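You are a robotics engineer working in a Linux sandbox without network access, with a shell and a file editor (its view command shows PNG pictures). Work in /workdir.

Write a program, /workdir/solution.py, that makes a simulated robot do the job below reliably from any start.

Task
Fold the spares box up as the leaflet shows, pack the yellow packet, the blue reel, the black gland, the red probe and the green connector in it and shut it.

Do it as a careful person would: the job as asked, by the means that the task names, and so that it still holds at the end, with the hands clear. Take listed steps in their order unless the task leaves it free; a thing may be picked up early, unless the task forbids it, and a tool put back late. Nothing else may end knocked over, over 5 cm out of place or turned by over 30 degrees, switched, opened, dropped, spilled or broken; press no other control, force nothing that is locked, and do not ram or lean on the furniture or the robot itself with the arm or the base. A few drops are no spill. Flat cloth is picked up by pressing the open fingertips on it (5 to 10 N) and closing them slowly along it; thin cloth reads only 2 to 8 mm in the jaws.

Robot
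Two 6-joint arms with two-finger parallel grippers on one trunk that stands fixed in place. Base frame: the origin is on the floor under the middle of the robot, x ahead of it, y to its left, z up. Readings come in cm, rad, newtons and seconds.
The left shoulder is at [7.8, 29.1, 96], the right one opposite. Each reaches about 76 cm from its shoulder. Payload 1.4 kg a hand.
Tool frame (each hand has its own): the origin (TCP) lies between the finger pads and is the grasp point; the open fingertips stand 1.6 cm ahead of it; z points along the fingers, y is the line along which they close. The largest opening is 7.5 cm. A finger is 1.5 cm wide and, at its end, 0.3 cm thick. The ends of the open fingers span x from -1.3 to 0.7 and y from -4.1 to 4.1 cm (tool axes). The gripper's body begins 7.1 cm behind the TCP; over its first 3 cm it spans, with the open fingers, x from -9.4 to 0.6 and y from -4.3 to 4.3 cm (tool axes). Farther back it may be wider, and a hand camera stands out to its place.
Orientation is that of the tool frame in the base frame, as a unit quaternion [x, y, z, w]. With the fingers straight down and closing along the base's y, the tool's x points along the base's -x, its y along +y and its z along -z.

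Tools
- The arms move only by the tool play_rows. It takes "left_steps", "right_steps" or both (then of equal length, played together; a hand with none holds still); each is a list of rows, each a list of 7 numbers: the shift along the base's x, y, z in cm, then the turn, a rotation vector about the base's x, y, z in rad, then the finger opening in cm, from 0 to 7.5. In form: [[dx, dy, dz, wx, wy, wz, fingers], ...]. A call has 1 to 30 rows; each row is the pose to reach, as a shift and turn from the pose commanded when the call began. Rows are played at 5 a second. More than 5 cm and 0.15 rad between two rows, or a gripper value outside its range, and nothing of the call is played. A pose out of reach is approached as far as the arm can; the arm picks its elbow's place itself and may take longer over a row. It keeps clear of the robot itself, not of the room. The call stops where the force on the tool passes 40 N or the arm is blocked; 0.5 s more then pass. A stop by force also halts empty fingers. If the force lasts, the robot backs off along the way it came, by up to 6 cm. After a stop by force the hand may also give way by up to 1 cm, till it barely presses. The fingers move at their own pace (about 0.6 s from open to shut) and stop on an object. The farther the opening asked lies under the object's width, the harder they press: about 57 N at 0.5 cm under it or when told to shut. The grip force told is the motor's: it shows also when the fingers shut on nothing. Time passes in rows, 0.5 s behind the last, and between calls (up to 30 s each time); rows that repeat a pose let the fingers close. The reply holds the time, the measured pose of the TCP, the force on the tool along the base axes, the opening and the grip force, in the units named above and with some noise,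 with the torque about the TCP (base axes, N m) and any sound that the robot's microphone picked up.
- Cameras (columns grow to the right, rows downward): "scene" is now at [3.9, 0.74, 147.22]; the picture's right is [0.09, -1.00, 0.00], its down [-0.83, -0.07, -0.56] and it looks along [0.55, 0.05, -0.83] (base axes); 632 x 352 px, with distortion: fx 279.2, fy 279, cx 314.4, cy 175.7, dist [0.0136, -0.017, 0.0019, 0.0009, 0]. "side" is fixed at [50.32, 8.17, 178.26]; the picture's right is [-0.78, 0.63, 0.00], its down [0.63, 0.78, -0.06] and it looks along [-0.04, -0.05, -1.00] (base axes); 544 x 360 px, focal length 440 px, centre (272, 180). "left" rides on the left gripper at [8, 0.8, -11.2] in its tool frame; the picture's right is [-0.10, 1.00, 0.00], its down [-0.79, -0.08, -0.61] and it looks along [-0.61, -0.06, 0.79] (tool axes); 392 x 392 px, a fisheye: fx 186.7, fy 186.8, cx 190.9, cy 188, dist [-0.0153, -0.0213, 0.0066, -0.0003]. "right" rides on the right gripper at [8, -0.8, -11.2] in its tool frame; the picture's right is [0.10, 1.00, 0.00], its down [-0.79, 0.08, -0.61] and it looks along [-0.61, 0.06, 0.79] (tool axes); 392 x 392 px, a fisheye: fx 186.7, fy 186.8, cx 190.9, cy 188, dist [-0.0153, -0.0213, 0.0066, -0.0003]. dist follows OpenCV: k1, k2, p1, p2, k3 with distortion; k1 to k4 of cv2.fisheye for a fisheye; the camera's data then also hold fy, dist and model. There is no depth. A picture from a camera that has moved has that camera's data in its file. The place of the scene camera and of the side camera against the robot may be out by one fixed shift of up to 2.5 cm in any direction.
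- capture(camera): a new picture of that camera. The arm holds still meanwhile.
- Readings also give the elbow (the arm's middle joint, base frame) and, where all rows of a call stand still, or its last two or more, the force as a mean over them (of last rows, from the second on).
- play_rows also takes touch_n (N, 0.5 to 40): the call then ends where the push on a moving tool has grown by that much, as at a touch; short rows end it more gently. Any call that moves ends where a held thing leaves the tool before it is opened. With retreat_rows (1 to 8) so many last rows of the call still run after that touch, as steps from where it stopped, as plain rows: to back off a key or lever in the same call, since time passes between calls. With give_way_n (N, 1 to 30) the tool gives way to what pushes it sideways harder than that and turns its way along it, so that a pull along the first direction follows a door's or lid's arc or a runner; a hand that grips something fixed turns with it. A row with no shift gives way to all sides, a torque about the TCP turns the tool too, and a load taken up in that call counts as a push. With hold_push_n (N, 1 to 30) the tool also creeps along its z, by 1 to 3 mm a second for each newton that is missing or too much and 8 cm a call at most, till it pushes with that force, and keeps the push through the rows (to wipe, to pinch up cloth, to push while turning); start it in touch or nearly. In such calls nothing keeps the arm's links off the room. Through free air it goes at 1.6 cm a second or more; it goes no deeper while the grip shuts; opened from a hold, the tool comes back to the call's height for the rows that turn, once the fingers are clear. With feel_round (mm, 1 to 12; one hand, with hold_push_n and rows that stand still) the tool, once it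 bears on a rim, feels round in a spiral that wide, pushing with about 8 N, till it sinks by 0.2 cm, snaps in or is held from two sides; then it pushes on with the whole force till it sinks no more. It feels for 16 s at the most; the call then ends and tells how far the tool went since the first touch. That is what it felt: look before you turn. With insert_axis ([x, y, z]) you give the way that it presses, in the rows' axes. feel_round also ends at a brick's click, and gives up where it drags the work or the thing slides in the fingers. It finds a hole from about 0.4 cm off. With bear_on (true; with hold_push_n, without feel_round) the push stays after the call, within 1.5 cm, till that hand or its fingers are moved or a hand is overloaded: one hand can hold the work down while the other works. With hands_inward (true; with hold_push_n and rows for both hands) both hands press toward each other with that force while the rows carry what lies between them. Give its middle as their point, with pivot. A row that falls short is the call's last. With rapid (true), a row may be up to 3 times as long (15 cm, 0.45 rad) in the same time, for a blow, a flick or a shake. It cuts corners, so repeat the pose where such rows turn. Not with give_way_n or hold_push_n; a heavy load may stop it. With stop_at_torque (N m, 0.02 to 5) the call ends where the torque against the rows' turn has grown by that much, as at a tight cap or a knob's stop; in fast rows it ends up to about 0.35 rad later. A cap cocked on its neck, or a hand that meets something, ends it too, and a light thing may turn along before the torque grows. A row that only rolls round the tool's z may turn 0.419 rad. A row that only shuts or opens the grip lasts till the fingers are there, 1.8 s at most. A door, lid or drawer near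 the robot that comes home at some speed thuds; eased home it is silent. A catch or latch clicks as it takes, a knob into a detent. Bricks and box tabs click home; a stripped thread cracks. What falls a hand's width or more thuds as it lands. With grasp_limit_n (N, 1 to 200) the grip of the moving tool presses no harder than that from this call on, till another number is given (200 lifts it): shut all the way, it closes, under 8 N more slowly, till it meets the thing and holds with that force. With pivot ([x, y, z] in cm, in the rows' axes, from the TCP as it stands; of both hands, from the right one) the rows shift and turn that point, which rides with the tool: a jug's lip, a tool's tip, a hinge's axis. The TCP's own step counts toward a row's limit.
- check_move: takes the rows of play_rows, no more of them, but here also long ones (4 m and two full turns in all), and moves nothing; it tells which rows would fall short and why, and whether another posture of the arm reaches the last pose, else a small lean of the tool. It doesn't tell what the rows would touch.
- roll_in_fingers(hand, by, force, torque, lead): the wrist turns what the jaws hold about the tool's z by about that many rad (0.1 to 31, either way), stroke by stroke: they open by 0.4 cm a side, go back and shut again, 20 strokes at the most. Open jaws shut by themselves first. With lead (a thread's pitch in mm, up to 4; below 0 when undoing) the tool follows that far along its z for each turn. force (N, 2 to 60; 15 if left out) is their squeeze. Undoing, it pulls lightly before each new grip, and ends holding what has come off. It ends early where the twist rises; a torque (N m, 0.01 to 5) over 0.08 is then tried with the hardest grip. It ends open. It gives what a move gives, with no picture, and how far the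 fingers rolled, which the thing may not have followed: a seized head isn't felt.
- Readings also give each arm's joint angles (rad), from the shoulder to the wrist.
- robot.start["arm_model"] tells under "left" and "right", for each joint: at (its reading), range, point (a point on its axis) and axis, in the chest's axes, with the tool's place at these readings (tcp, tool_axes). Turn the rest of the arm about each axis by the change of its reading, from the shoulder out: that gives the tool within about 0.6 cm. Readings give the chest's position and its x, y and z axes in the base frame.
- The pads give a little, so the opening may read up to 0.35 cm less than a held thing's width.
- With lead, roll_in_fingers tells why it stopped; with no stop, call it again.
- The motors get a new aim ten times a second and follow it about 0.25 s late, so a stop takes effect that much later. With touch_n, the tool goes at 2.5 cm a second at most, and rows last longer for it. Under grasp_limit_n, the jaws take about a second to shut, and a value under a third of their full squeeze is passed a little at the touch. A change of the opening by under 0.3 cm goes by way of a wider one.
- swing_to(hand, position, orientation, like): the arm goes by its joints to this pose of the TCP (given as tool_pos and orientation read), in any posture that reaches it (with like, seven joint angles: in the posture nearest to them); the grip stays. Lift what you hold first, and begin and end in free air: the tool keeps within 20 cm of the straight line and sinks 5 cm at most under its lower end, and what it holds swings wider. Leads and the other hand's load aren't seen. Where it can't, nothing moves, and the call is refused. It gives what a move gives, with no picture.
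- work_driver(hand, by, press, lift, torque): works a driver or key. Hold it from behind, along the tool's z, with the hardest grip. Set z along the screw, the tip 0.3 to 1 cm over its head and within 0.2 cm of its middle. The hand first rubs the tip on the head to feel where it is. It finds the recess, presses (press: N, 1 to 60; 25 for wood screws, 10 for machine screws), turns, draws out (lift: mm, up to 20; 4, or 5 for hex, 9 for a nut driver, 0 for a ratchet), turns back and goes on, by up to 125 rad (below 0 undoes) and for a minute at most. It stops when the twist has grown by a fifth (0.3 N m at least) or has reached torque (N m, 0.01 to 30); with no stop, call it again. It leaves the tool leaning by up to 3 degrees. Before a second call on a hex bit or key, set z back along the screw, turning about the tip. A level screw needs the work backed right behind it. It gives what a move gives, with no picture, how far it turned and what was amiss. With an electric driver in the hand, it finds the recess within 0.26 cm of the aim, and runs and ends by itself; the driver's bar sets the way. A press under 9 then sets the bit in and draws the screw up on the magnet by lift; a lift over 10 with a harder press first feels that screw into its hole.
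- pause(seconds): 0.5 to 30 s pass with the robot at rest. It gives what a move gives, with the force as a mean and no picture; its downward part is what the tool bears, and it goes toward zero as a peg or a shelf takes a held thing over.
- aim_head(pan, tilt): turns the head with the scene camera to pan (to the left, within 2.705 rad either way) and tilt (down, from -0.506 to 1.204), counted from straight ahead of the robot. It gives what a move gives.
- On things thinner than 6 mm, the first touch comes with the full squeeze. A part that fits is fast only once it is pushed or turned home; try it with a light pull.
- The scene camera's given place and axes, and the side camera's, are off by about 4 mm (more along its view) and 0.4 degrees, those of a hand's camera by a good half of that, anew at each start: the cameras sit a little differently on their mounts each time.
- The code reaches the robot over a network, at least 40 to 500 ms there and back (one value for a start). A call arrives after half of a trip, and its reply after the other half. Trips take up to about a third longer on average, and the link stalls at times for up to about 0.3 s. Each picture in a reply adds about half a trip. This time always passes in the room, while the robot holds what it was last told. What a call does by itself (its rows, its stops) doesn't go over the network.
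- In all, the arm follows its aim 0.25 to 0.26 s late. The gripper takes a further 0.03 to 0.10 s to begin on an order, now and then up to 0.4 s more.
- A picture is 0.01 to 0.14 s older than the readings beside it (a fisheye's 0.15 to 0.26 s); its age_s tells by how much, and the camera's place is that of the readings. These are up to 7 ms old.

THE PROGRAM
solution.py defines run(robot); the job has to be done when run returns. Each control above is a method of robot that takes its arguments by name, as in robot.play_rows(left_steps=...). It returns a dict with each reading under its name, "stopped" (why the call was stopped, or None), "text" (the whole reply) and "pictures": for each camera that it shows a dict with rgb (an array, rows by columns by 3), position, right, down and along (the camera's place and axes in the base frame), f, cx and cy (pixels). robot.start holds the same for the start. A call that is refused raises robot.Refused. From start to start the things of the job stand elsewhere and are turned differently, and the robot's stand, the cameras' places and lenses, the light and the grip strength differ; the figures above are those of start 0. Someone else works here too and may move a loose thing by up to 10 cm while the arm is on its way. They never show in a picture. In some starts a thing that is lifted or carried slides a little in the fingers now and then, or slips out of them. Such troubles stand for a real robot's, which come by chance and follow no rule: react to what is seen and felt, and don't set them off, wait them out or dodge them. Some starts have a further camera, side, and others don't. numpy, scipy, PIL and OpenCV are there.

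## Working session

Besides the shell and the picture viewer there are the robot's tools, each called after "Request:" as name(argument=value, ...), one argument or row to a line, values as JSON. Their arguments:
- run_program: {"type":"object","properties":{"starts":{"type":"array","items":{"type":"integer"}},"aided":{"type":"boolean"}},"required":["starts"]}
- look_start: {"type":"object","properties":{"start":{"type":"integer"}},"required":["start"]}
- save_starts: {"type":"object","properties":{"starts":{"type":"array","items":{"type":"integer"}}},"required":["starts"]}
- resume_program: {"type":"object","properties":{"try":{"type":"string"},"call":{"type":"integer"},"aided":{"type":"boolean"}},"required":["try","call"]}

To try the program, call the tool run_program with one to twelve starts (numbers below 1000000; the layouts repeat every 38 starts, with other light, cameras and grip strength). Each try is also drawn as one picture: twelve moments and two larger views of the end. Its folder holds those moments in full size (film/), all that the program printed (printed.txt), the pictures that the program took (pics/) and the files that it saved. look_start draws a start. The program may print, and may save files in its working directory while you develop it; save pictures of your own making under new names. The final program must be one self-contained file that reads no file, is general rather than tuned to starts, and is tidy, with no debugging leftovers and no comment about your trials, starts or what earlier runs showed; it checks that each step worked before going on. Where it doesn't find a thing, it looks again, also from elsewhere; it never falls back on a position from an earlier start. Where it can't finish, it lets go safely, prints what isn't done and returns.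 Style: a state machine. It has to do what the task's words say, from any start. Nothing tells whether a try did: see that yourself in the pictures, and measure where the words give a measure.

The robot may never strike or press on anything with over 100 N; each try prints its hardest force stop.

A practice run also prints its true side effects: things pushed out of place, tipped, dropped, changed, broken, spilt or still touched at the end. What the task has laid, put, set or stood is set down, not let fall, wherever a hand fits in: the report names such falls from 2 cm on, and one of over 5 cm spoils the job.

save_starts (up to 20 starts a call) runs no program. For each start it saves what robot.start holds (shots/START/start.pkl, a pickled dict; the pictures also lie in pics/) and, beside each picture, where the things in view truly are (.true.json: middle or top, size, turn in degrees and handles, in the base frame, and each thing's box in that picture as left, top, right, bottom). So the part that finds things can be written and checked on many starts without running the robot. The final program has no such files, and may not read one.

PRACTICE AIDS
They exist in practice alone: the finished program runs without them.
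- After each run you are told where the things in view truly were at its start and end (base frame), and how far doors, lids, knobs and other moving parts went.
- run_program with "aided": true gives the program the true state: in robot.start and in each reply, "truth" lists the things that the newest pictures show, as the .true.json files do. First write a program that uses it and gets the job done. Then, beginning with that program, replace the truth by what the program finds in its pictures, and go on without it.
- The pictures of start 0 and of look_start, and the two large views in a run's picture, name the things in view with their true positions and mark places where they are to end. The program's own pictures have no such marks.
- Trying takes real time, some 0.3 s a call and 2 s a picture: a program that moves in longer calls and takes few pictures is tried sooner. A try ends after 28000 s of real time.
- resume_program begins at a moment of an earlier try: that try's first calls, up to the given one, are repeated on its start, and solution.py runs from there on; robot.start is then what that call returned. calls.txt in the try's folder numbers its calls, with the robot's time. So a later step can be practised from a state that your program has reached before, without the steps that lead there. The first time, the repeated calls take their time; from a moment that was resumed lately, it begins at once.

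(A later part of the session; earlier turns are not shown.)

```bash
cd /workdir; cat p/3_box.py p/4_see.py p/5_cal.py p/6_bench.py
```

```text
# ------------------------------------------------------------------ the box

@dataclass(frozen=True)
class Panel:
    """A part of the blank as it lies flat: the middle of its hinge, the way it extends and its outline."""
    name: str
    parent: str
    hinge: tuple
    out: tuple
    length: float
    outline: tuple


def panels():
    def across(name, parent, start, length, *half):
        outline = half + tuple((-x, y) for x, y in reversed(half))
        return Panel(name, parent, (0, start, CARD / 2), (0, np.sign(start), 0), length, outline)

    def beside(name, parent, hinge, out, length, *outline):
        return Panel(f'{side} {name}', parent, (sx * hinge[0], hinge[1], CARD / 2), (sx * out[0], out[1], 0), length,
                     tuple((sx * x, y) for x, y in outline))

    yield across('base', None, -7.15, 0, (9.15, -7.15), (9.15, 7.15))
    yield across('front wall', 'base', -7.15, 5.13, (9.2, -12.28), (9.2, -7.15))
    yield across('wall top', 'front wall', -12.28, 5.57, (8.85, -12.93), (8.85, -12.28))
    yield across('inner wall', 'wall top', -12.93, 4.92, (3.3, -17.85), (3.6, -18.15), (6.6, -18.15), (6.9, -17.85),
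                 (8.55, -17.85), (8.85, -12.93))
    yield across('back wall', 'base', 7.15, 5.12, (9.2, 7.15), (9.2, 12.27))
    yield across('lid', 'back wall', 12.27, 13.3, (8.68, 12.27), (8.68, 25.57))
    yield across('flap', 'lid', 25.57, 4.33, (8.15, 25.57), (7, 29.9))
    for side, sx in (('left', -1), ('right', 1)):
        yield beside('side', 'base', (9.15, 0), (1, 0), 5.1, (9.15, -6.83), (14.25, -6.83), (14.25, 6.83), (9.15, 6.83))
        for end, sy in (('front', -1), ('back', 1)):
            yield beside(f'{end} ear', f'{side} side', (11.8, 6.83 * sy), (0, sy), 5.92, (9.6, 6.83 * sy),
                         (14.05, 6.83 * sy), (14.05, 10.95 * sy), (13.1, 12.75 * sy), (9.6, 12.75 * sy))
        yield beside('wing', 'lid', (8.68, 20.5), (1, 0), 4.27, (8.68, 13.15), (9.7, 13.35), (10.5, 13.9), (11.5, 15.1),
                     (12.95, 17.7), (12.95, 23.3), (8.68, 24.85))


PANELS = {panel.name: panel for panel in panels()}
HINGES = list(PANELS)[1:]


@dataclass
class Edges:
    """Points on the panels' outlines, each with the directions along the edge, out of the panel and off its face."""
    panel: np.ndarray
    point: np.ndarray
    along: np.ndarray
    outward: np.ndarray
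    normal: np.ndarray
    cut: np.ndarray     # a free edge, not a hinge

    def __getitem__(self, which):
        return Edges(*(values[which] for values in vars(self).values()))


def flat_edges(spacing=0.55):
    rows = []
    for number, panel in enumerate(PANELS.values()):
        corners = np.array([(x, y, CARD / 2) for x, y in panel.outline])
        sense = np.sign(np.cross(corners, np.roll(corners, -1, 0))[:, 2].sum())
        for start, end in zip(corners, np.roll(corners, -1, 0)):
            count, along = int(norm(end - start) / spacing), unit(end - start)
            outward = sense * np.cross(along, Z)
            for share in (np.arange(count) + 0.5) / max(count, 1):
                point = start + (end - start) * share
                beyond = tuple(point[:2] + 0.1 * outward[:2])
                cut = all(cv2.pointPolygonTest(np.float32(other.outline), beyond, False) < 0 for other in PANELS.values())
                rows.append((number, point, along, outward, Z, cut))
    return Edges(*map(np.array, zip(*rows)))


EDGES = flat_edges()


class Box:
    """Where the box stands and how far each hinge is folded."""

    def __init__(self, T, angles=None):
        self.pose = T
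        self.angles = dict.fromkeys(HINGES, 0.0) | (angles or {})

    def changed(self, T=None, angles=None):
        return Box(self.pose if T is None else T, self.angles | (angles or {}))

    def panel_poses(self):
        poses = {'base': self.pose}
        for name in HINGES:
            panel = PANELS[name]
            R = rotation(vec(panel.out[1], -panel.out[0], 0) * np.radians(self.angles[name]))
            poses[name] = poses[panel.parent] @ pose(R, panel.hinge - R @ panel.hinge)
        return np.array(list(poses.values()))

    def place(self, edges):
        """The flat blank's edges where they are now."""
        T = self.panel_poses()[edges.panel]
        point, along, outward, normal = (np.einsum('nij,nj->ni', T[:, :3, :3], v)
                                         for v in (edges.point, edges.along, edges.outward, edges.normal))
        return Edges(edges.panel, point + T[:, :3, 3], along, outward, normal, edges.cut)

    def way(self, point, R, gap=None, push=(0, 0, 0), at=TIP):
        """A waypoint given in the box frame."""
        axes = self.pose[:3, :3]
        return Way.to(apply(self.pose, point), axes @ R, gap, axes @ push, at)


# ------------------------------------------------------------------ seeing

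class View:
    """A picture with its camera. Colours are taken against the table's, which has no pinkness in any shade."""

    def __init__(self, picture, arm):
        u, _, vt = np.linalg.svd(np.array([picture['right'], picture['down'], picture['along']], float).T)
        self.arm, self.reading = arm, arm.reading() if arm else None
        self.pose = self.nominal = pose(u @ vt, picture['position'])
        self.focal, self.centre = vec(picture['f'], picture.get('fy', picture['f'])), vec(picture['cx'], picture['cy'])
        self.fisheye, self.distortion = picture.get('model') == 'fisheye', picture.get('dist', np.zeros(5))
        self.rgb = cv2.GaussianBlur(picture['rgb'].astype(np.float32), (0, 0), 0.6)
        red, green, blue = np.log(cv2.blur(self.rgb, (5, 5)) + 1).transpose(2, 0, 1)
        greenness = (green - (red + blue) / 2) * (green > 4.4)
        table = greenness > min(0.1, np.percentile(greenness, 97) - 0.04)
        self.colour = self.rgb / np.median(self.rgb[table], 0)
        self.light = self.colour.mean(2)
        self.pink = self.colour @ np.float32([0.5, -1, 0.5])
        self.table = ((np.abs(self.pink) < 0.05 * self.light) & (self.light > 0.55) &
                      (np.abs(self.colour[..., 0] - self.colour[..., 2]) < 0.14 * self.light))

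    def pixels(self, points):
        """The picture coordinates of points in the camera's frame."""
        k, (x, y, z) = self.distortion, np.moveaxis(points, -1, 0)
        if self.fisheye:
            radius = np.hypot(x, y) + 1e-9
            angle = np.arctan2(radius, z)
            scale = angle * np.polyval([k[3], k[2], k[1], k[0], 1], np.minimum(angle ** 2, 2)) / radius
            x, y = x * scale, y * scale
        else:
            x, y = x / np.maximum(z, 1), y / np.maximum(z, 1)
            square = np.minimum(x * x + y * y, 3)
            scale = np.polyval([k[4], k[1], k[0], 1], square)
            x, y = (x * scale + 2 * k[2] * x * y + k[3] * (square + 2 * x * x),
                    y * scale + 2 * k[3] * x * y + k[2] * (square + 2 * y * y))
        return np.stack([x, y], -1) * self.focal + self.centre

    def project(self, points, T=None):
        T = self.pose if T is None else T
        return self.pixels((points - T[:3, 3]) @ T[:3, :3])


def sample(image, pixels):
    """The image's values at these picture coordinates, and zero outside it."""
    grid = np.float32(pixels - 0.5).reshape(-1, pixels.shape[-2], 2)
    values = cv2.remap(image, grid, None, cv2.INTER_LINEAR, borderMode=cv2.BORDER_CONSTANT)
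    return values.reshape(pixels.shape[:-1] + image.shape[2:])


def box_mask(view, box):
    """Where the box is expected in the picture."""
    mask = np.zeros(view.light.shape, np.uint8)
    pixels = view.project(box.place(EDGES).point)
    for number in range(len(PANELS)):
        cv2.fillPoly(mask, [np.int32((pixels[EDGES.panel == number] - 0.5) * 16)], 255, cv2.LINE_8, 4)
    return mask


def crossings(view, edges):
    """The edges' pixels, and the directions in the picture that lead across them and off their panels."""
    pixels = view.project(edges.point)
    along = unit(view.project(edges.point + 0.05 * edges.along) - pixels)
    across = along[:, ::-1] * (1, -1)
    outward = view.project(edges.point + 0.05 * edges.outward) - pixels
    return pixels, across * np.sign((outward * across).sum(1))[:, None]


@dataclass
class Outline:
    """Where a picture shows the box against the table: the edges, and the lines they were found on."""
    view: View
    edges: Edges
    across: np.ndarray
    found: np.ndarray
    expected: int

    def misfit(self, box, camera=None):
        pixels = self.view.project(box.place(self.edges).point, camera)
        return ((pixels - self.found) * self.across).sum(1)


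def find_outline(view, box, reach):
    """Looks for the box's outline up to that many pixels from where it is expected."""
    edges = box.place(EDGES)
    pixels, across = crossings(view, edges)
    face = np.sign(((view.project(edges.point + 0.05 * edges.normal) - pixels) * across).sum(1))[:, None] * CARD / 2
    pixels = view.project(edges.point + face * edges.normal)
    line = pixels[:, None] + across[:, None] * vec(2, 3.5, 5)[:, None]
    free = (sample(box_mask(view, box), line).max(1) < 100) & (sample(view.light, line).min(1) > 0.5)
    edges, pixels, across = replace(EDGES, point=EDGES.point + face * Z)[free], pixels[free], across[free]
    if not free.any():
        return Outline(view, edges, across, pixels, 0)
    offsets = np.arange(-reach - 3, reach + 3.01, 0.25)
    line = pixels[:, None] + across[:, None] * offsets[:, None]
    pink, light, offsets = sample(view.pink, line), sample(view.light, line), offsets[12:-12]
    inner, outer = np.s_[:, :-24], np.s_[:, 24:]
    border = ((pink[inner] > 0.06 * light[inner]) & (light[inner] > 0.6) &
              (np.abs(pink[outer]) < 0.04 * light[outer]) & (light[outer] > 0.55))
    step = border * np.maximum(pink[:, 8:-16] - pink[:, 16:-8], 0)
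    best = (step * np.exp(-0.5 * (offsets / reach) ** 2)).argmax(1)
    peak = step[np.arange(len(best)), best]
    weight = np.maximum(step - peak[:, None] / 2, 0) * (np.abs(offsets - offsets[best][:, None]) < 2.1)
    found = pixels + across * ((weight @ offsets) / (weight.sum(1) + 1e-9))[:, None]
    good = (peak > 0.02) & (best > 0) & (best < len(offsets) - 1)
    return Outline(view, edges[good], across[good], found[good], int(free.sum()))


def slopes(function, x, scales):
    """A function's values and their derivatives."""
    values = function(x)
    steps = np.diag(scales * 1e-3)
    return values, np.array([(function(x + step) - values) / step.sum() for step in steps]).T


def improve(misfit, x, scales, tolerance, rounds=3):
    """Robust least squares for small parameters of about the given scales; misfits beyond the tolerance count less."""
    values, jacobian = slopes(misfit, x, scales)
    change = np.zeros(len(x))
    for left in range(rounds, 0, -1):
        weight = 1 / (1 + ((values + jacobian @ change) / (tolerance * left)) ** 2) / tolerance ** 2
        change = -np.linalg.solve(jacobian.T @ (jacobian * weight[:, None]) + np.diag(scales ** -2),
                                  jacobian.T @ (weight * values) + x / scales ** 2)
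    return x + change


PLAN_CELL = 0.5
PLAN = np.stack(np.broadcast_arrays(np.arange(5, 95, PLAN_CELL)[:, None], np.arange(-80, 75, PLAN_CELL), TABLE), -1)


def search_box(view, box, turns, within=np.inf):
    """The box moved to where its shape fits the picture best, tried at these turns."""
    pixels = view.project(PLAN)
    light, pink = sample(view.light, pixels), sample(view.pink, pixels)
    card = np.float32((pink > 0.06 * light) & (light > 1.1)) - np.float32((np.abs(pink) < 0.04 * light) & (light > 0.55))
    shape = np.float32(sample(box_mask(view, box), pixels) > 127)
    middle = (box.pose[:3, 3] - PLAN[0, 0])[1::-1] / PLAN_CELL
    half, best = 72, (-np.inf, box)
    card = np.pad(card, half)
    allowed = norm(PLAN - box.pose[:3, 3]) < within
    for angle in turns:
        warp = cv2.getRotationMatrix2D(tuple(middle), angle, 1)
        warp[:, 2] += half - middle
        inside = cv2.warpAffine(shape, warp, (2 * half + 1,) * 2)
        template = 3 * inside - 2 * cv2.dilate(inside, np.ones((9, 9)))
        score = np.where(allowed, cv2.matchTemplate(card, template, cv2.TM_CCORR), -np.inf)
        if score.max() > best[0]:
            place = PLAN.reshape(-1, 3)[score.argmax()]
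            best = score.max(), box.changed(pose(turn(Z, angle) @ box.pose[:3, :3], place))
    return best[1]


def fit_box(views, box, hinges=(), reaches=(9, 5, 3)):
    """Fits the box's place and these hinges to its outline. Also tells how many edge points agree, and what share."""
    scales = np.r_[3, 3, 8, np.full(len(hinges), 3.0)]

    def changed(x):
        return box.changed(box.pose @ pose(turn(Z, x[2]), (x[0], x[1], 0)),
                           {name: box.angles[name] + change for name, change in zip(hinges, x[3:])})

    x = np.zeros(len(scales))
    for reach in reaches:
        outlines = [find_outline(view, changed(x), reach * (1.5 if view.arm else 1)) for view in views]

        def misfit(x):
            return np.concatenate([outline.misfit(changed(x)) for outline in outlines])

        x = improve(misfit, x, scales, max(0.8, reach / 4))
    agreeing = (np.abs(misfit(x)) < 1.2).sum()
    return changed(x), agreeing, agreeing / max(1, sum(outline.expected for outline in outlines))


# ------------------------------------------------------------------ calibration

class Calibration:
    """The errors of arms and cameras, found from pictures of the flat blank and from touching it."""

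    HEAD_ERRORS = np.r_[1.5, 1.5, 1.5, np.radians([0.4] * 3)]

    def __init__(self, rig, box):
        self.rig, self.first_guess, self.box = rig, box, box
        self.scales = np.r_[3, 3, 2, 1, 1, 1, self.HEAD_ERRORS, Arm.ERRORS, Arm.ERRORS]
        self.errors = np.zeros(len(self.scales))
        self.outlines, self.touches = [], []

    def add_view(self, view):
        """Moves the view's camera until the blank's outline fits, and keeps that outline."""
        box, scales = self.box, np.r_[2, 2, 2, np.radians([4] * 3)]
        view.pose = box.pose @ inverse(search_box(view, box, np.arange(-9, 10, 3), 9).pose) @ view.pose
        for reach in (14, 8, 4, 3):
            outline = find_outline(view, box, reach)
            if len(outline.found) < 50:
                return False

            def camera(x):
                return box.pose @ nudge(x) @ inverse(box.pose) @ view.pose

            view.pose = camera(improve(lambda x: outline.misfit(box, camera(x)), np.zeros(6), scales, reach / 4))
        good = np.abs(outline.misfit(box)) < 1.2
        if good.sum() < 70 or good.mean() < 0.8:
            return False
        self.outlines.append(Outline(view, outline.edges[good], outline.across[good], outline.found[good], good.sum()))
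        return True

    def add_touch(self, arm, push):
        self.touches.append((arm, arm.reading(), push))

    def misfits(self, errors):
        """Adopts the errors. Returns what they leave unexplained of each outline and touch."""
        place, blur, head, left, right = np.split(errors, (3, 6, 12, 12 + len(Arm.ERRORS)))
        self.box = self.first_guess.changed(self.first_guess.pose @ pose(turn(Z, place[2]), (*place[:2], 0)))
        self.rig.head = nudge(head)
        self.rig.left.set_errors(left)
        self.rig.right.set_errors(right)
        cameras = [None, *self.rig.arms]
        return ([outline.misfit(self.box, self.rig.camera_pose(outline.view)) + blur[cameras.index(outline.view.arm)]
                 for outline in self.outlines] +
                [100 * (apply(arm.pose(push, reading), TIP)[2:] - TABLE - CARD) for arm, reading, push in self.touches])

    def solve(self, rounds=1):
        for _ in range(rounds):
            self.errors = improve(lambda x: np.concatenate(self.misfits(x)), self.errors, self.scales, 5, 5)
        return [np.sqrt(np.mean(misfit ** 2)) for misfit in self.misfits(self.errors)][:len(self.outlines)]

    def finish(self):
        """Solves without the pictures that disagree with the others. Tells whether enough are left."""
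        while max(misfits := self.solve(2)) > 2:
            del self.outlines[np.argmax(misfits)]
        counts = Counter(outline.view.arm for outline in self.outlines)
        return counts[None] > 0 and min(counts[arm] for arm in self.rig.arms) >= 6


# ------------------------------------------------------------------ the bench

@dataclass(frozen=True)
class Part:
    """A thing to pack: its length, width and height, and its place in the box (X counted toward the robot)."""
    name: str
    size: tuple
    slot: tuple
    round: bool = False


PARTS = (Part('yellow packet', (5.6, 3.4, 2.0), (-3.6, -2.4)), Part('blue reel', (5.2, 5.2, 1.8), (-3.0, 3.0), True),
         Part('black gland', (4.2, 2.6, 2.3), (4.0, 3.9)), Part('red probe', (6.6, 2.3, 2.0), (3.7, -2.9)),
         Part('green connector', (4.7, 1.5, 2.1), (3.8, 0.4)))

CAMERA = vec(8, 0, -11.2)           # a hand's camera in the tool frame
SIGHT = unit(vec(-0.14, 0, 1))      # the middle of what it sees past the fingers


def looking(eye, target, azimuth):
    """The waypoint that has the hand's camera at the eye and the target in sight."""
    R, sight = facing(azimuth), unit(target - eye)
    R = turn(np.cross(R @ SIGHT, sight), np.degrees(np.arccos(R @ SIGHT @ sight))) @ R
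    return Way.to(eye, R, WIDE, at=CAMERA)


class Bench:
    """What is known of the table, the box and the parts, and the looking that finds it out."""

    # For the left arm: where its camera is put for calibration, and which way it faces.
    STATIONS = ((28, 20, 104, -20), (34, 32, 100, -75), (26, 2, 103, 0), (44, 26, 102, -110), (36, -8, 100, 25),
                (46, 8, 102, -60), (22, 26, 98, -45), (40, 14, 106, 40), (30, -12, 99, -30), (48, 20, 98, -10),
                (34, 10, 98, -95), (24, 12, 96, 20))

    def __init__(self, rig):
        self.rig = rig
        self.box = None
        self.places = {}    # each part's pose on the table, with X along its length
        self.room = self.front_edge = self.left_edge = self.leaflet = None

    @property
    def sense(self):
        """1 if the box has its lid to the robot's right and its right side toward the robot, else -1."""
        return -np.sign(self.box.pose[0, 0])

    def overview(self):
        """A picture from the head with the arms out of the way."""
        self.rig.travel({arm: Way.to(vec(36, 33 * arm.side, 107), facing(0, 35)) for arm in self.rig.arms})
        return self.rig.view()

    def find_blank(self):
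        for pan in (0, 0.4, -0.4):
            self.rig.take(self.rig.robot.aim_head(pan=pan, tilt=1.0))
            view = self.overview()
            box, _, share = fit_box([view], search_box(view, Box(table_pose(45, 0, 0)), np.arange(0, 360, 4)))
            if share > 0.55:
                self.box = box
                self.map_table(view)
                return view
        raise Stuck('the flat box is not to be seen')

    def map_table(self, view):
        """Finds the table's edges, the leaflet's foot and how much free room there is round each spot."""
        pixels = view.project(PLAN)
        blank = cv2.dilate(sample(box_mask(view, self.box), pixels), np.ones((5, 5))) > 127
        bare = cv2.morphologyEx(sample(np.uint8(view.table) * 255, pixels), cv2.MORPH_OPEN, np.ones((3, 3))) > 127
        free = cv2.morphologyEx(np.uint8(bare | blank), cv2.MORPH_CLOSE, np.ones((3, 3)))
        labels = cv2.connectedComponents(free, connectivity=4)[1]
        free = labels == np.bincount(labels[blank]).argmax()
        self.room = cv2.distanceTransform(np.uint8(np.pad(free, 1)), cv2.DIST_L2, 5)[1:-1, 1:-1] * PLAN_CELL
        x, y = PLAN[..., 0], PLAN[..., 1]
        ahead = np.abs(y[0]) < 32
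        self.front_edge = np.percentile(np.where(free, x, 99).min(0)[ahead], 60)
        self.left_edge = np.median(np.where(free, y, -99).max(1)[np.abs(x[:, 0] - self.front_edge - 20) < 15])
        far = np.where(free & ahead, x, 0).max(0)
        far = np.where((far > 50) & (y[0] < self.left_edge - 3), far, 99)
        self.rig.horizon = y[0], -cv2.dilate(-far, np.ones((7, 1))).ravel()
        self.leaflet = np.percentile(far[np.abs(y[0]) < 22], 20)

    def calibrate(self, overview):
        """Tells whether the arms and cameras could be calibrated on the flat blank."""
        rig, calibration = self.rig, Calibration(self.rig, self.box)
        calibration.add_view(overview)
        for arm in rig.arms:
            for number, (x, y, z, azimuth) in enumerate(self.STATIONS):
                way = looking(vec(x, y * arm.side, z), apply(self.box.pose, (0, 6, 0)), azimuth * arm.side)
                if arm.margin([way]) > 0.7:
                    arm.travel(way)
                    arm.go(way, hold=1)
                    if calibration.add_view(rig.view(arm)) and number < 3:
                        calibration.solve()
            overview = self.overview()
            calibration.add_view(overview)
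        if not calibration.finish():
            return False
        for arm in rig.arms:
            def plan(y, tilt):
                point = apply(calibration.box.pose, (0, y, CARD))
                return [Way.to(point, facing(bearing(point - arm.chain.shoulder), tilt), 0, -14 * Z)]

            way, = arm.plan(plan, product(vec(-4, -14, 8, 20) * arm.side * self.sense, (10, 25, 40)), 2)
            arm.press(way)
            calibration.add_touch(arm, way.push)
            arm.rise()
            self.overview()
        calibration.solve(2)
        self.box = calibration.box
        overview.pose = rig.camera_pose(overview)
        self.map_table(overview)
        return True

    def watch(self):
        """Pictures of the box from the head and from both its ends."""
        goals = {}
        for arm in self.rig.arms:
            middle = apply(self.box.pose, (0, 4, 0))
            point = vec(np.clip(middle[0] - 6, 30, 38), np.clip(middle[1], -10, 10) + 26 * arm.side, 92)
            goals[arm] = Way.to(point, facing(-80 * arm.side, 35))
        self.rig.travel(goals)
        return [self.rig.view(arm) for arm in (None, *self.rig.arms)]

    def look(self, *hinges):
        """Measures anew where the box stands and how far these hinges are folded."""
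        views = self.watch()
        self.box = self.measure(views, self.box, hinges)
```

```bash
cd /workdir; cat p/7_hands.py
```

```text
# ------------------------------------------------------------------ handling

def on_lid(wall, lid, along, outside=0.0):
    """A point that far along the lid and outside it, with the back wall and the lid folded by these angles."""
    slope = wall + lid
    return vec(0, 7.15 + 5.12 * cosd(wall) + along * cosd(slope) + outside * sind(slope),
               CARD / 2 + 5.12 * sind(wall) + along * sind(slope) - outside * cosd(slope))


class Hands:
    """What the hands do to the box and the parts. Points and directions are in the box frame."""

    def __init__(self, bench):
        self.bench, self.rig = bench, bench.rig
        self.sense = bench.sense
        self.front_arm, self.lid_arm = self.rig.arms[::int(self.sense)]

    @property
    def box(self):
        return self.bench.box

    def own_end(self, arm):
        return -Y if arm is self.front_arm else Y

    def inward(self, arm, tilt):
        """Fingers closing across the box and the hand leaning toward its own end, away from the other hand."""
        return facing(-bearing(self.own_end(arm)), tilt)

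    def hold_down(self, arm, y, tilt=30):
        arm.press(self.box.way((0, y, CARD), self.inward(arm, tilt), 0, -20 * Z, vec(0.6, 0, TIP[2])))

    def drag(self, goal):
        """Slides the box to the goal under the fingertips of both hands."""
        boxes = [self.box.changed(blend(self.box.pose, goal, share)) for share in np.linspace(0, 1, 5)]
        paths = {}
        for arm, spots in ((self.front_arm, (-4, -10, -15)), (self.lid_arm, (18, 23))):
            def plan(y, tilt):
                points = [apply(box.pose, (0, y, CARD)) for box in boxes]
                R = facing(bearing(points[2] - arm.chain.shoulder), tilt)
                push = 8 * (0.35 * unit(points[-1] - points[0]) - Z)
                return [Way.to(points[0], R, 0, -8 * Z), *(Way.to(point, R, 0, push) for point in points[1:]),
                        Way.to(points[-1], R, 0, -8 * Z)]

            flat = self.box.angles['wall top'] < 5 and self.box.angles['front wall'] < 5
            paths[arm] = arm.plan(plan, [(y, tilt) for tilt in (10, 20, 30, 40) for y in spots[:3 if flat else 1]], 2)
            arm.travel(paths[arm][0].moved(6 * Z))
        self.rig.move({arm: [path[0].moved(Z)] for arm, path in paths.items()})
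        self.rig.move({arm: [path[0].moved(-0.5 * Z), path[0]] for arm, path in paths.items()}, 0.5, grasp_limit_n=200)
        self.rig.move(paths, 1.2)
        self.rig.move({arm: [path[-1].moved(0 * Z)] for arm, path in paths.items()}, 0.6)
        self.rig.move({arm: [path[-1].moved(6 * Z)] for arm, path in paths.items()})
        self.bench.box = boxes[-1]

    def pinch_up(self, arm, name, start):
        """Starts a crease: one fingertip holds the card down inside it while the other lifts the panel by its edge."""
        panel, flat, top = PANELS[name], start < 8, 48
        out, length = vec(*panel.out), panel.length
        edge = length * cosd(max(0, start - 6))
        inside = min(1.0 if name == 'wall top' else 0.8 if flat else 1.5, 6.7 - edge)
        wide, level, force = inside + edge + 0.75, -3.3 if flat else -1.5, 21 if flat else 19

        def poser(sign, lean, along):
            def way(tilt, gap, force=0, x=0, z=0, order=None):
                R = tool_axes(out * sind(tilt) - Z * cosd(tilt), sign * out) @ turn(Y, lean * max(tilt, 0) / top)
                point = panel.hinge + out * (x - inside) + np.cross(Z, out) * along + Z * (z + CARD / 2)
                inner_tip = vec(TIP[0] - 0.55 * np.sign(lean), -sign * (gap / 2 + 0.15), TIP[2])
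                return self.box.way(point, R, gap if order is None else order, -force * Z, inner_tip)
            return way

        def plan(*option):
            way = poser(*option)
            return [way(0, 7, z=6), way(level, 7, force), way(25, 5, 16), way(top, 4, 12), way(top, 4, z=2)]

        shifts = (0, -1.5, 1.5) if 'wing' in name else (0, -2, 2, -4, 4)
        options = sorted(product((1, -1), (0, -10, 10, -20, 20), shifts), key=lambda o: abs(o[1]) + 1.7 * abs(o[2]))
        way = poser(*arm.choose(plan, options, 2)[0])
        arm.travel(way(level, wide, z=6))
        arm.go(way(level, wide, z=3.2))
        arm.settle(way(level, wide, z=0.9))
        landing = way(level, wide, z=-0.6)
        arm.go(landing, step=0.5, hold=1)
        error = (apply(arm.pose(-3 * Z), landing.at) - way(level, wide).point) @ self.box.pose[:3, :3]
        way = partial(way, x=error @ out, z=error[2] - 0.12 * flat)
        arm.go(way(level, wide, force), step=0.6)

        def span(tilt, fold, inside=inside):
            if fold > 90 + tilt:
                return inside * sind(fold) / sind(fold - tilt)
            return inside * cosd(tilt) + length * cosd(fold - tilt) - 0.15

        shut = inside + length - 1.2 if flat else 0
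        arm.go(way(level, span(level, start), force, order=shut), hold=3, grasp_limit_n=7)
        if flat:
            tilts = (-3, -2.7, -2.4, -2.1, -1.8, -1.5, -1.2, -0.8, -0.4, 0, 1, 2, 3.5)
            arm.go(*(way(tilt, span(0, 0) - 0.15, force, order=shut) for tilt in tilts))
        gap = arm.gap
        arm.go(way(3.5 * flat, gap, force, order=shut), grasp_limit_n=11)
        inside_now = max(0, gap + 0.15 - length * cosd(start))
        ahead = bearing((inside_now + length * cosd(start), length * sind(start))) - level
        ways = []
        for tilt in np.linspace(3.5, top, 9)[1:]:
            fold = tilt + ahead + np.degrees(np.arcsin(min(1, inside_now * sind(tilt + ahead) / length)))
            ways.append(way(tilt, span(tilt, fold, inside_now), np.interp(tilt, (10, 50), (force, 11.5)), order=0.8 * shut))
        arm.go(*ways, step=4, hold=1)
        gap, arm.trim = arm.gap, np.zeros(6)
        tip = apply(arm.pose(), way(top, gap).at) - way(top, gap, x=0).point
        way, wide = partial(way, x=tip @ self.box.pose[:3, :3] @ out), min(WIDE, max(gap + 1, 3 + inside))
        arm.go(way(top, gap, 3, order=gap + 0.5), way(top, wide, z=0.5), way(top / 2, wide, z=2.7), way(top / 2, wide, z=7))

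    def bear_on(self, panel, hinge, fold, R, moment):
        """The waypoint at which the shut fingers bear on a panel's outside, folded that far, with that moment in N cm."""
        out = vec(*panel.out)
        radial, normal = out * cosd(fold) + Z * sind(fold), Z * cosd(fold) - out * sind(fold)
        corners = FINGERS @ R.T
        along, off = corners @ radial, corners @ normal
        for bite in np.arange(1.4, along.min(), -0.1):
            first = np.argmax(np.where(along <= bite, off, -np.inf))
            point = hinge + radial * (panel.length - bite) - normal * (off[first] + CARD / 2)
            if (first < 4 or norm(corners[first]) < 1.7) and point[2] >= 0.4:
                break
        push = normal * moment / (panel.length - bite + along[first])
        if first >= 4:
            slope = bearing((max(bite, 0.01), off[first] + CARD / 2))
            push = push - radial * norm(push) * np.tan(np.radians(np.clip(slope - 30, 0, 40)))
        return self.box.way(point, R, 0, push)

    def push_over(self, arm, name, top, moment, force, seconds):
        """Folds a started panel far beyond upright, so that it springs back to about upright."""
        panel, start = PANELS[name], self.box.angles[name]
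        out = vec(*panel.out)
        away = self.own_end(arm) * abs(out[0])
        hinge = panel.hinge + away * (3 if 'side' in name else 0.5)
        outward = self.box.pose[:3, :3] @ out

        def plan(tilt, lean, roll):
            R = tool_axes(-Z - out * np.tan(np.radians(tilt)) - away * np.tan(np.radians(lean)), np.cross(out, Z))
            at = partial(self.bear_on, panel, hinge, R=R @ turn(Z, roll))
            ways = [at(fold, moment=moment * min(1, (fold - start + 5) / 40) * (0.5 + fold / 260))
                    for fold in np.linspace(start, 135, 10)]
            down = force * unit(-Z - outward * np.tan(np.radians(90 - top / 2)))
            ways += [replace(at(135 + (top - 135) * share, moment=0), push=ways[9].push * (1 - share) + down * share)
                     for share in (0.5, 1)]
            back = [at(135, moment=0.6 * moment)] + [at(fold, moment=0).moved(0.3 * Z) for fold in (120, 100, 85)]
            return [ways[0].moved(1.5 * outward + Z * z) for z in (8, 0.7, 0)] + ways + back + [back[-1].moved(5 * Z + outward)]

        rolls = (0, 180, 30, -30, 150, -150, 60, -60, 120, -120, 90, -90)
        ways = arm.plan(plan, product((10, 0, -10, -20), (18, 8), rolls) if out[0] else product((25,), (0,), (90, -90)))
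        arm.travel(ways[0])
        arm.settle(ways[1])
        arm.go(*ways[2:15], step=1, hold=1)
        self.rig.pause(seconds)
        arm.trim = np.zeros(6)
        arm.go(*ways[15:], step=1.5)

    def fold_ear(self, arm, name):
        """Swings an ear in with the fingertips and then squeezes it against its side."""
        sx, sy = np.sign(PANELS[name].hinge[:2])
        out, start = sx * X, min(self.box.angles[name], 60)
        outer = -np.sign(self.inward(arm, 0)[:, 1] @ out)

        def turned(lean, tilt, roll):
            R = turn(np.cross(out, Z), -tilt) @ self.inward(arm, lean)
            return R @ turn(Z, roll * np.sign(-R[:, 1] @ out))

        def overhang(option):
            return (FINGERS[:72] @ turned(*option[:3]).T @ -out).max()

        def plan(lean, tilt, roll, last_tilt):
            def swing(fold, radius, off, gap=0, push=1.5, up=0):
                share = np.clip((fold - 35) / 55, 0, 1)
                radial, normal = vec(-sx * sind(fold), sy * cosd(fold), 0), vec(sx * cosd(fold), sy * sind(fold), 0)
                return self.box.way(vec(9.15 * sx, 6.83 * sy, 1.2 + share + up) + radial * radius + normal * off,
                                    turned(lean, tilt + (last_tilt - tilt) * share, roll * (1 - share)), gap,
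                                    -normal * push, TIP + Y * outer * gap / 2)

            def astride(gap, y, x=0, up=0):
                return self.box.way((sx * (9.45 - gap / 2 - x), sy * y, 2.2 + up), turned(lean, last_tilt, 0), gap)

            return [swing(start, 4.7, 2.4, 0, 0, 5.5), swing(start, 4.7, 2.4, 0, 0),
                    *(swing(fold, np.interp(fold, (0, 50), (4.8, 4.4)), 0.7) for fold in np.linspace(start, max(start, 50), 5)),
                    swing(70, 4.2, 0.8, 3), swing(90, 4.1, 1, 5.7), swing(110, 4.1, 0.8, 5.3), swing(130, 4, 0.6, 3.9),
                    astride(2.6, 3.8), astride(0.9, 3.5),
                    astride(0.9, 3.5, 0.6), astride(2.2, 3.8, 0.7), astride(3.3, 4.8, 0.7), astride(3.8, 6.2, 0.7),
                    astride(3.8, 7.5, 0.6), astride(3.8, 8.8, 0.3), astride(3.8, 9, 0, 4.5)]

        options = [option for option in product((30, 22), (20, 12, 5, -3), (0, 30, 60, 90), (0, -8, 8))
                   if overhang(option) < 0.8]
        options.sort(key=lambda option: max(overhang(option), 0.62) + option[2] / 3000 + abs(option[3]) / 100)
        ways = arm.plan(plan, options, 1.2)
        arm.travel(ways[0])
        arm.settle(ways[1])
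        arm.go(*ways[2:13], step=1.3, hold=6, ramp=True, grasp_limit_n=25)
        arm.go(*ways[13:], step=1.5, ramp=True)

    def astride_front(self, y, z, tilt=0, gap=0, push=(0, 0, 0), finger=1):
        """A waypoint of the inner (1) or outer (-1) fingertip at the front wall, the hand leaning toward the robot."""
        R = tool_axes(Y * sind(tilt) - Z * cosd(tilt), -self.sense * Y) @ turn(Y, -25)
        return self.box.way((4 * self.sense, y, z), R, gap, push, TIP - Y * self.sense * finger * (gap / 2 + 0.15))

    def roll_front(self):
        """Raises the front wall and rolls the inner wall over the ears, ending with both between the pads."""
        arm, way, radius = self.front_arm, self.astride_front, 3.2
        arm.travel(way(-20, 6, 35))
        arm.go(way(-19.5, 0.7, 35), step=1.5, hold=1)
        ways = [way(-16.5, 0.7, 35)]
        ways += [way(-7.15 - reach * cosd(fold), 0.14 + reach * sind(fold), 35, gap, vec(0, sind(fold), cosd(fold)) * 1.5)
                 for fold, reach, gap in ((15, 8.8, 0), (30, 8.5, 0), (45, 8.2, 0), (60, 8, 1.5), (75, 8, 2.5), (90, 8, 3.5))]
        ways += [way(-5.5, 7.8, 35, 4.6, (0, 2, -0.5)), way(-4.6, 7.2, 35, 5.4, (0, 1.3, -2.5))]
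        for fold, slack, push in ((75, 0.5, 4.5), (90, 0.4, 6), (105, 0.2, 7.5), (120, 0, 7.5), (135, 0, 6.5), (150, 0, 5)):
            y = -7.3 + 0.65 * sind(min(fold, 90)) + radius * sind(fold) + 0.25 * cosd(fold)
            z = 5.27 + 0.65 * cosd(min(fold, 90)) + radius * cosd(fold) + 0.15 * sind(fold)
            tilt = np.interp(fold, (85, 135, 150), (35, 12, 3))
            ways.append(way(y, z, tilt, (y + 7.45) / cosd(tilt) - 0.15 + slack, -push * Z))
        while ways:
            reached = arm.go(*ways, step=1.2, ramp=True, grasp_limit_n=200)
            ways = [] if reached is None else ways[reached + 1:]
        for _ in range(3):
            if arm.go(replace(way(-6.25, 1.8, 0, 0.9), gap=0), step=0.4, hold=5, grasp_limit_n=32) is None:
                break

    def leave_front(self):
        self.front_arm.go(self.astride_front(-5.5, 2, 0, 2.6), hold=2)
        self.front_arm.go(self.astride_front(-5.5, 8, 0, 2.6))

    def press_wall_top(self, force):
        self.lid_arm.press(self.box.way((-6 * self.sense, -6.65, 5.5), self.inward(self.lid_arm, 25), 0, -force * Z,
                                        vec(0.6, 0, TIP[2])))

    def lift_lid(self):
        """Lifts the lid by a wing until its crease leaves room for a finger under it."""
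        arm = self.lid_arm

        def plan(name, tilt):
            sx, lean = np.sign(PANELS[name].hinge[0]), self.box.angles[name] - 90

            def way(wall, lid, gap, up=0):
                slope = turn(X, wall + lid) @ turn(Y, -sx * lean)
                point = on_lid(wall, lid, 8.7) + X * sx * 8.68 + slope @ Z * (1.8 + up)
                return self.box.way(point, slope @ self.inward(arm, tilt + 0.3 * (wall + lid)), gap)

            wall, lid = self.box.angles['back wall'], self.box.angles['lid']
            return [way(wall, lid, 3.5, 6), way(wall, lid, 3.5), way(wall, lid, 0), way(22, 8, 0), way(34, 15, 0),
                    way(48, 22, 0), way(34, 12, 0), way(21, 6, 0), way(21, 6, 3.5), way(21, 6, 3.5, 5)]

        wings = ('right wing', 'left wing')[::int(self.sense)]
        ways = arm.plan(plan, product(wings, (30, 20)))
        arm.travel(ways[0])
        arm.settle(ways[1])
        arm.go(ways[2], hold=4, grasp_limit_n=14)
        arm.go(*ways[3:8], step=2)
        arm.go(ways[8], hold=2)
        arm.go(ways[9])

    def behind_lid(self, wall, lid, force=0.0, off=0.0):
        """The waypoint at which the shut fingers bear on the lid's outside."""
        slope = wall + lid
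        tilt = np.interp(slope, (30, 90, 180), (48, 40, 25))
        point = on_lid(wall, lid, np.interp(slope, (10, 60, 140, 180), (12, 11.3, 11, 9.5)),
                       np.interp(slope, (10, 60), (1.2, 0.3)) + off)
        return self.box.way(point, tool_axes(-Y * sind(tilt) - Z * cosd(tilt), -self.sense * Y), 0,
                            force * (Z * cosd(slope) - Y * sind(slope)))

    def push_lid(self, *folds):
        """Gets a finger behind the lid and pushes it through these angles of the back wall and the lid."""
        arm, wall, lid = self.lid_arm, self.box.angles['back wall'], self.box.angles['lid']
        start, back = self.behind_lid(wall, lid), self.box.pose[:3, 1]
        arm.travel(start.moved(5 * back + 6 * Z))
        arm.go(start.moved(4 * back - 0.5 * Z), start, step=2)
        arm.go(*(self.behind_lid(*fold) for fold in folds if fold[0] + fold[1] > wall + lid), step=2)

    def raise_lid(self):
        self.push_lid((40, 14, 1), (55, 20, 1.5), (70, 26, 2))
        last = self.behind_lid(30, 8, off=0.5)
        self.lid_arm.go(self.behind_lid(52, 16), last, last.moved(4 * self.box.pose[:3, 1]), step=2)
        self.lid_arm.rise()

    def shut_lid(self):
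        """Pushes the lid home; the other hand holds the front wall and then backs it."""
        holder, pusher, wall = self.front_arm, self.lid_arm, partial(self.astride_front, finger=-1)
        holder.travel(wall(-8.2, 9, 0, 2.8))
        holder.settle(wall(-8.2, 6.5, 0, 2.8))
        holder.go(wall(-8.2, 2.6, 0, 2.8), step=1.5)
        holder.go(replace(wall(-7.45, 2.6, 0, 0.9), gap=0), hold=3, grasp_limit_n=40)
        self.push_lid((45, 18, 1), (60, 32, 1.5), (73, 45, 2))
        holder.go(wall(-7.5, 2.8, 0, 2), wall(-7.5, 4.6, 8, 2.2), wall(-7.5, 4.6, 40, 2.2), wall(-7.55, 3.6, 45, 0),
                  step=1.5, ramp=True)
        pusher.go(*(self.behind_lid(*fold) for fold in ((78, 58, 2), (81, 70, 2.5), (84, 82, 3), (88, 90, 4), (91, 91, 8))),
                  step=1, hold=2)
        self.rig.pause(10)
        pusher.rise()
        holder.go(wall(-10, 4, 45), wall(-12, 9, 45))

    @staticmethod
    def grasp(part, place, heading, tilt):
        """The waypoint at which the open fingers stand round a part; the heading is counted from its length."""
        width = part.size[0] if part.round else abs(cosd(heading)) * part.size[1] + abs(sind(heading)) * part.size[0]
        R = place[:3, :3] @ facing(heading, tilt)
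        return Way.to(apply(place, Z * (0.4 + 0.6 * sind(tilt))) + R[:, 2] * 0.6 * sind(tilt), R, min(WIDE, width + 2.4))

    def pick(self, arm, part, heading, tilt):
        """Looks at a part from close by and takes it up. Tells whether it is in the fingers."""
        expected = self.bench.places[part]
        way = self.grasp(part, expected, heading, tilt)
        arm.travel(way.moved(2 * Z - 9 * way.pose[:3, 2], WIDE))
        if not self.bench.locate(part, arm):
            return False
        change = difference(expected, self.bench.places[part])
        way = self.grasp(part, self.bench.places[part], heading, tilt)
        if norm(change[:3]) > 3 or arm.margin([way]) < 0.2:
            return False
        arm.settle(way.moved(3 * Z))
        arm.go(way, step=1.2)
        arm.grip(0, hold=4, grasp_limit_n=30)
        arm.go(way.moved(3 * Z, 0), step=1.5)
        return arm.gap > 0.5

    def put(self, arm, way, height):
        """Carries the part at that height and sets it down. Tells whether it stayed in the fingers till then."""
        gap = arm.gap
        arm.travel(way.moved(Z * (height - way.point[2]), 0), height)
        if arm.gap > 0.5:
            arm.settle(way.moved(2.6 * Z, 0))
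            arm.go(way.moved(-0.1 * Z, 0), step=0.8, hold=1)
        if arm.gap < 0.5:
            return False
        arm.grip(gap + 1, hold=2)
        arm.go(way.moved(Z * 8, gap + 1), step=2)
        return True
```

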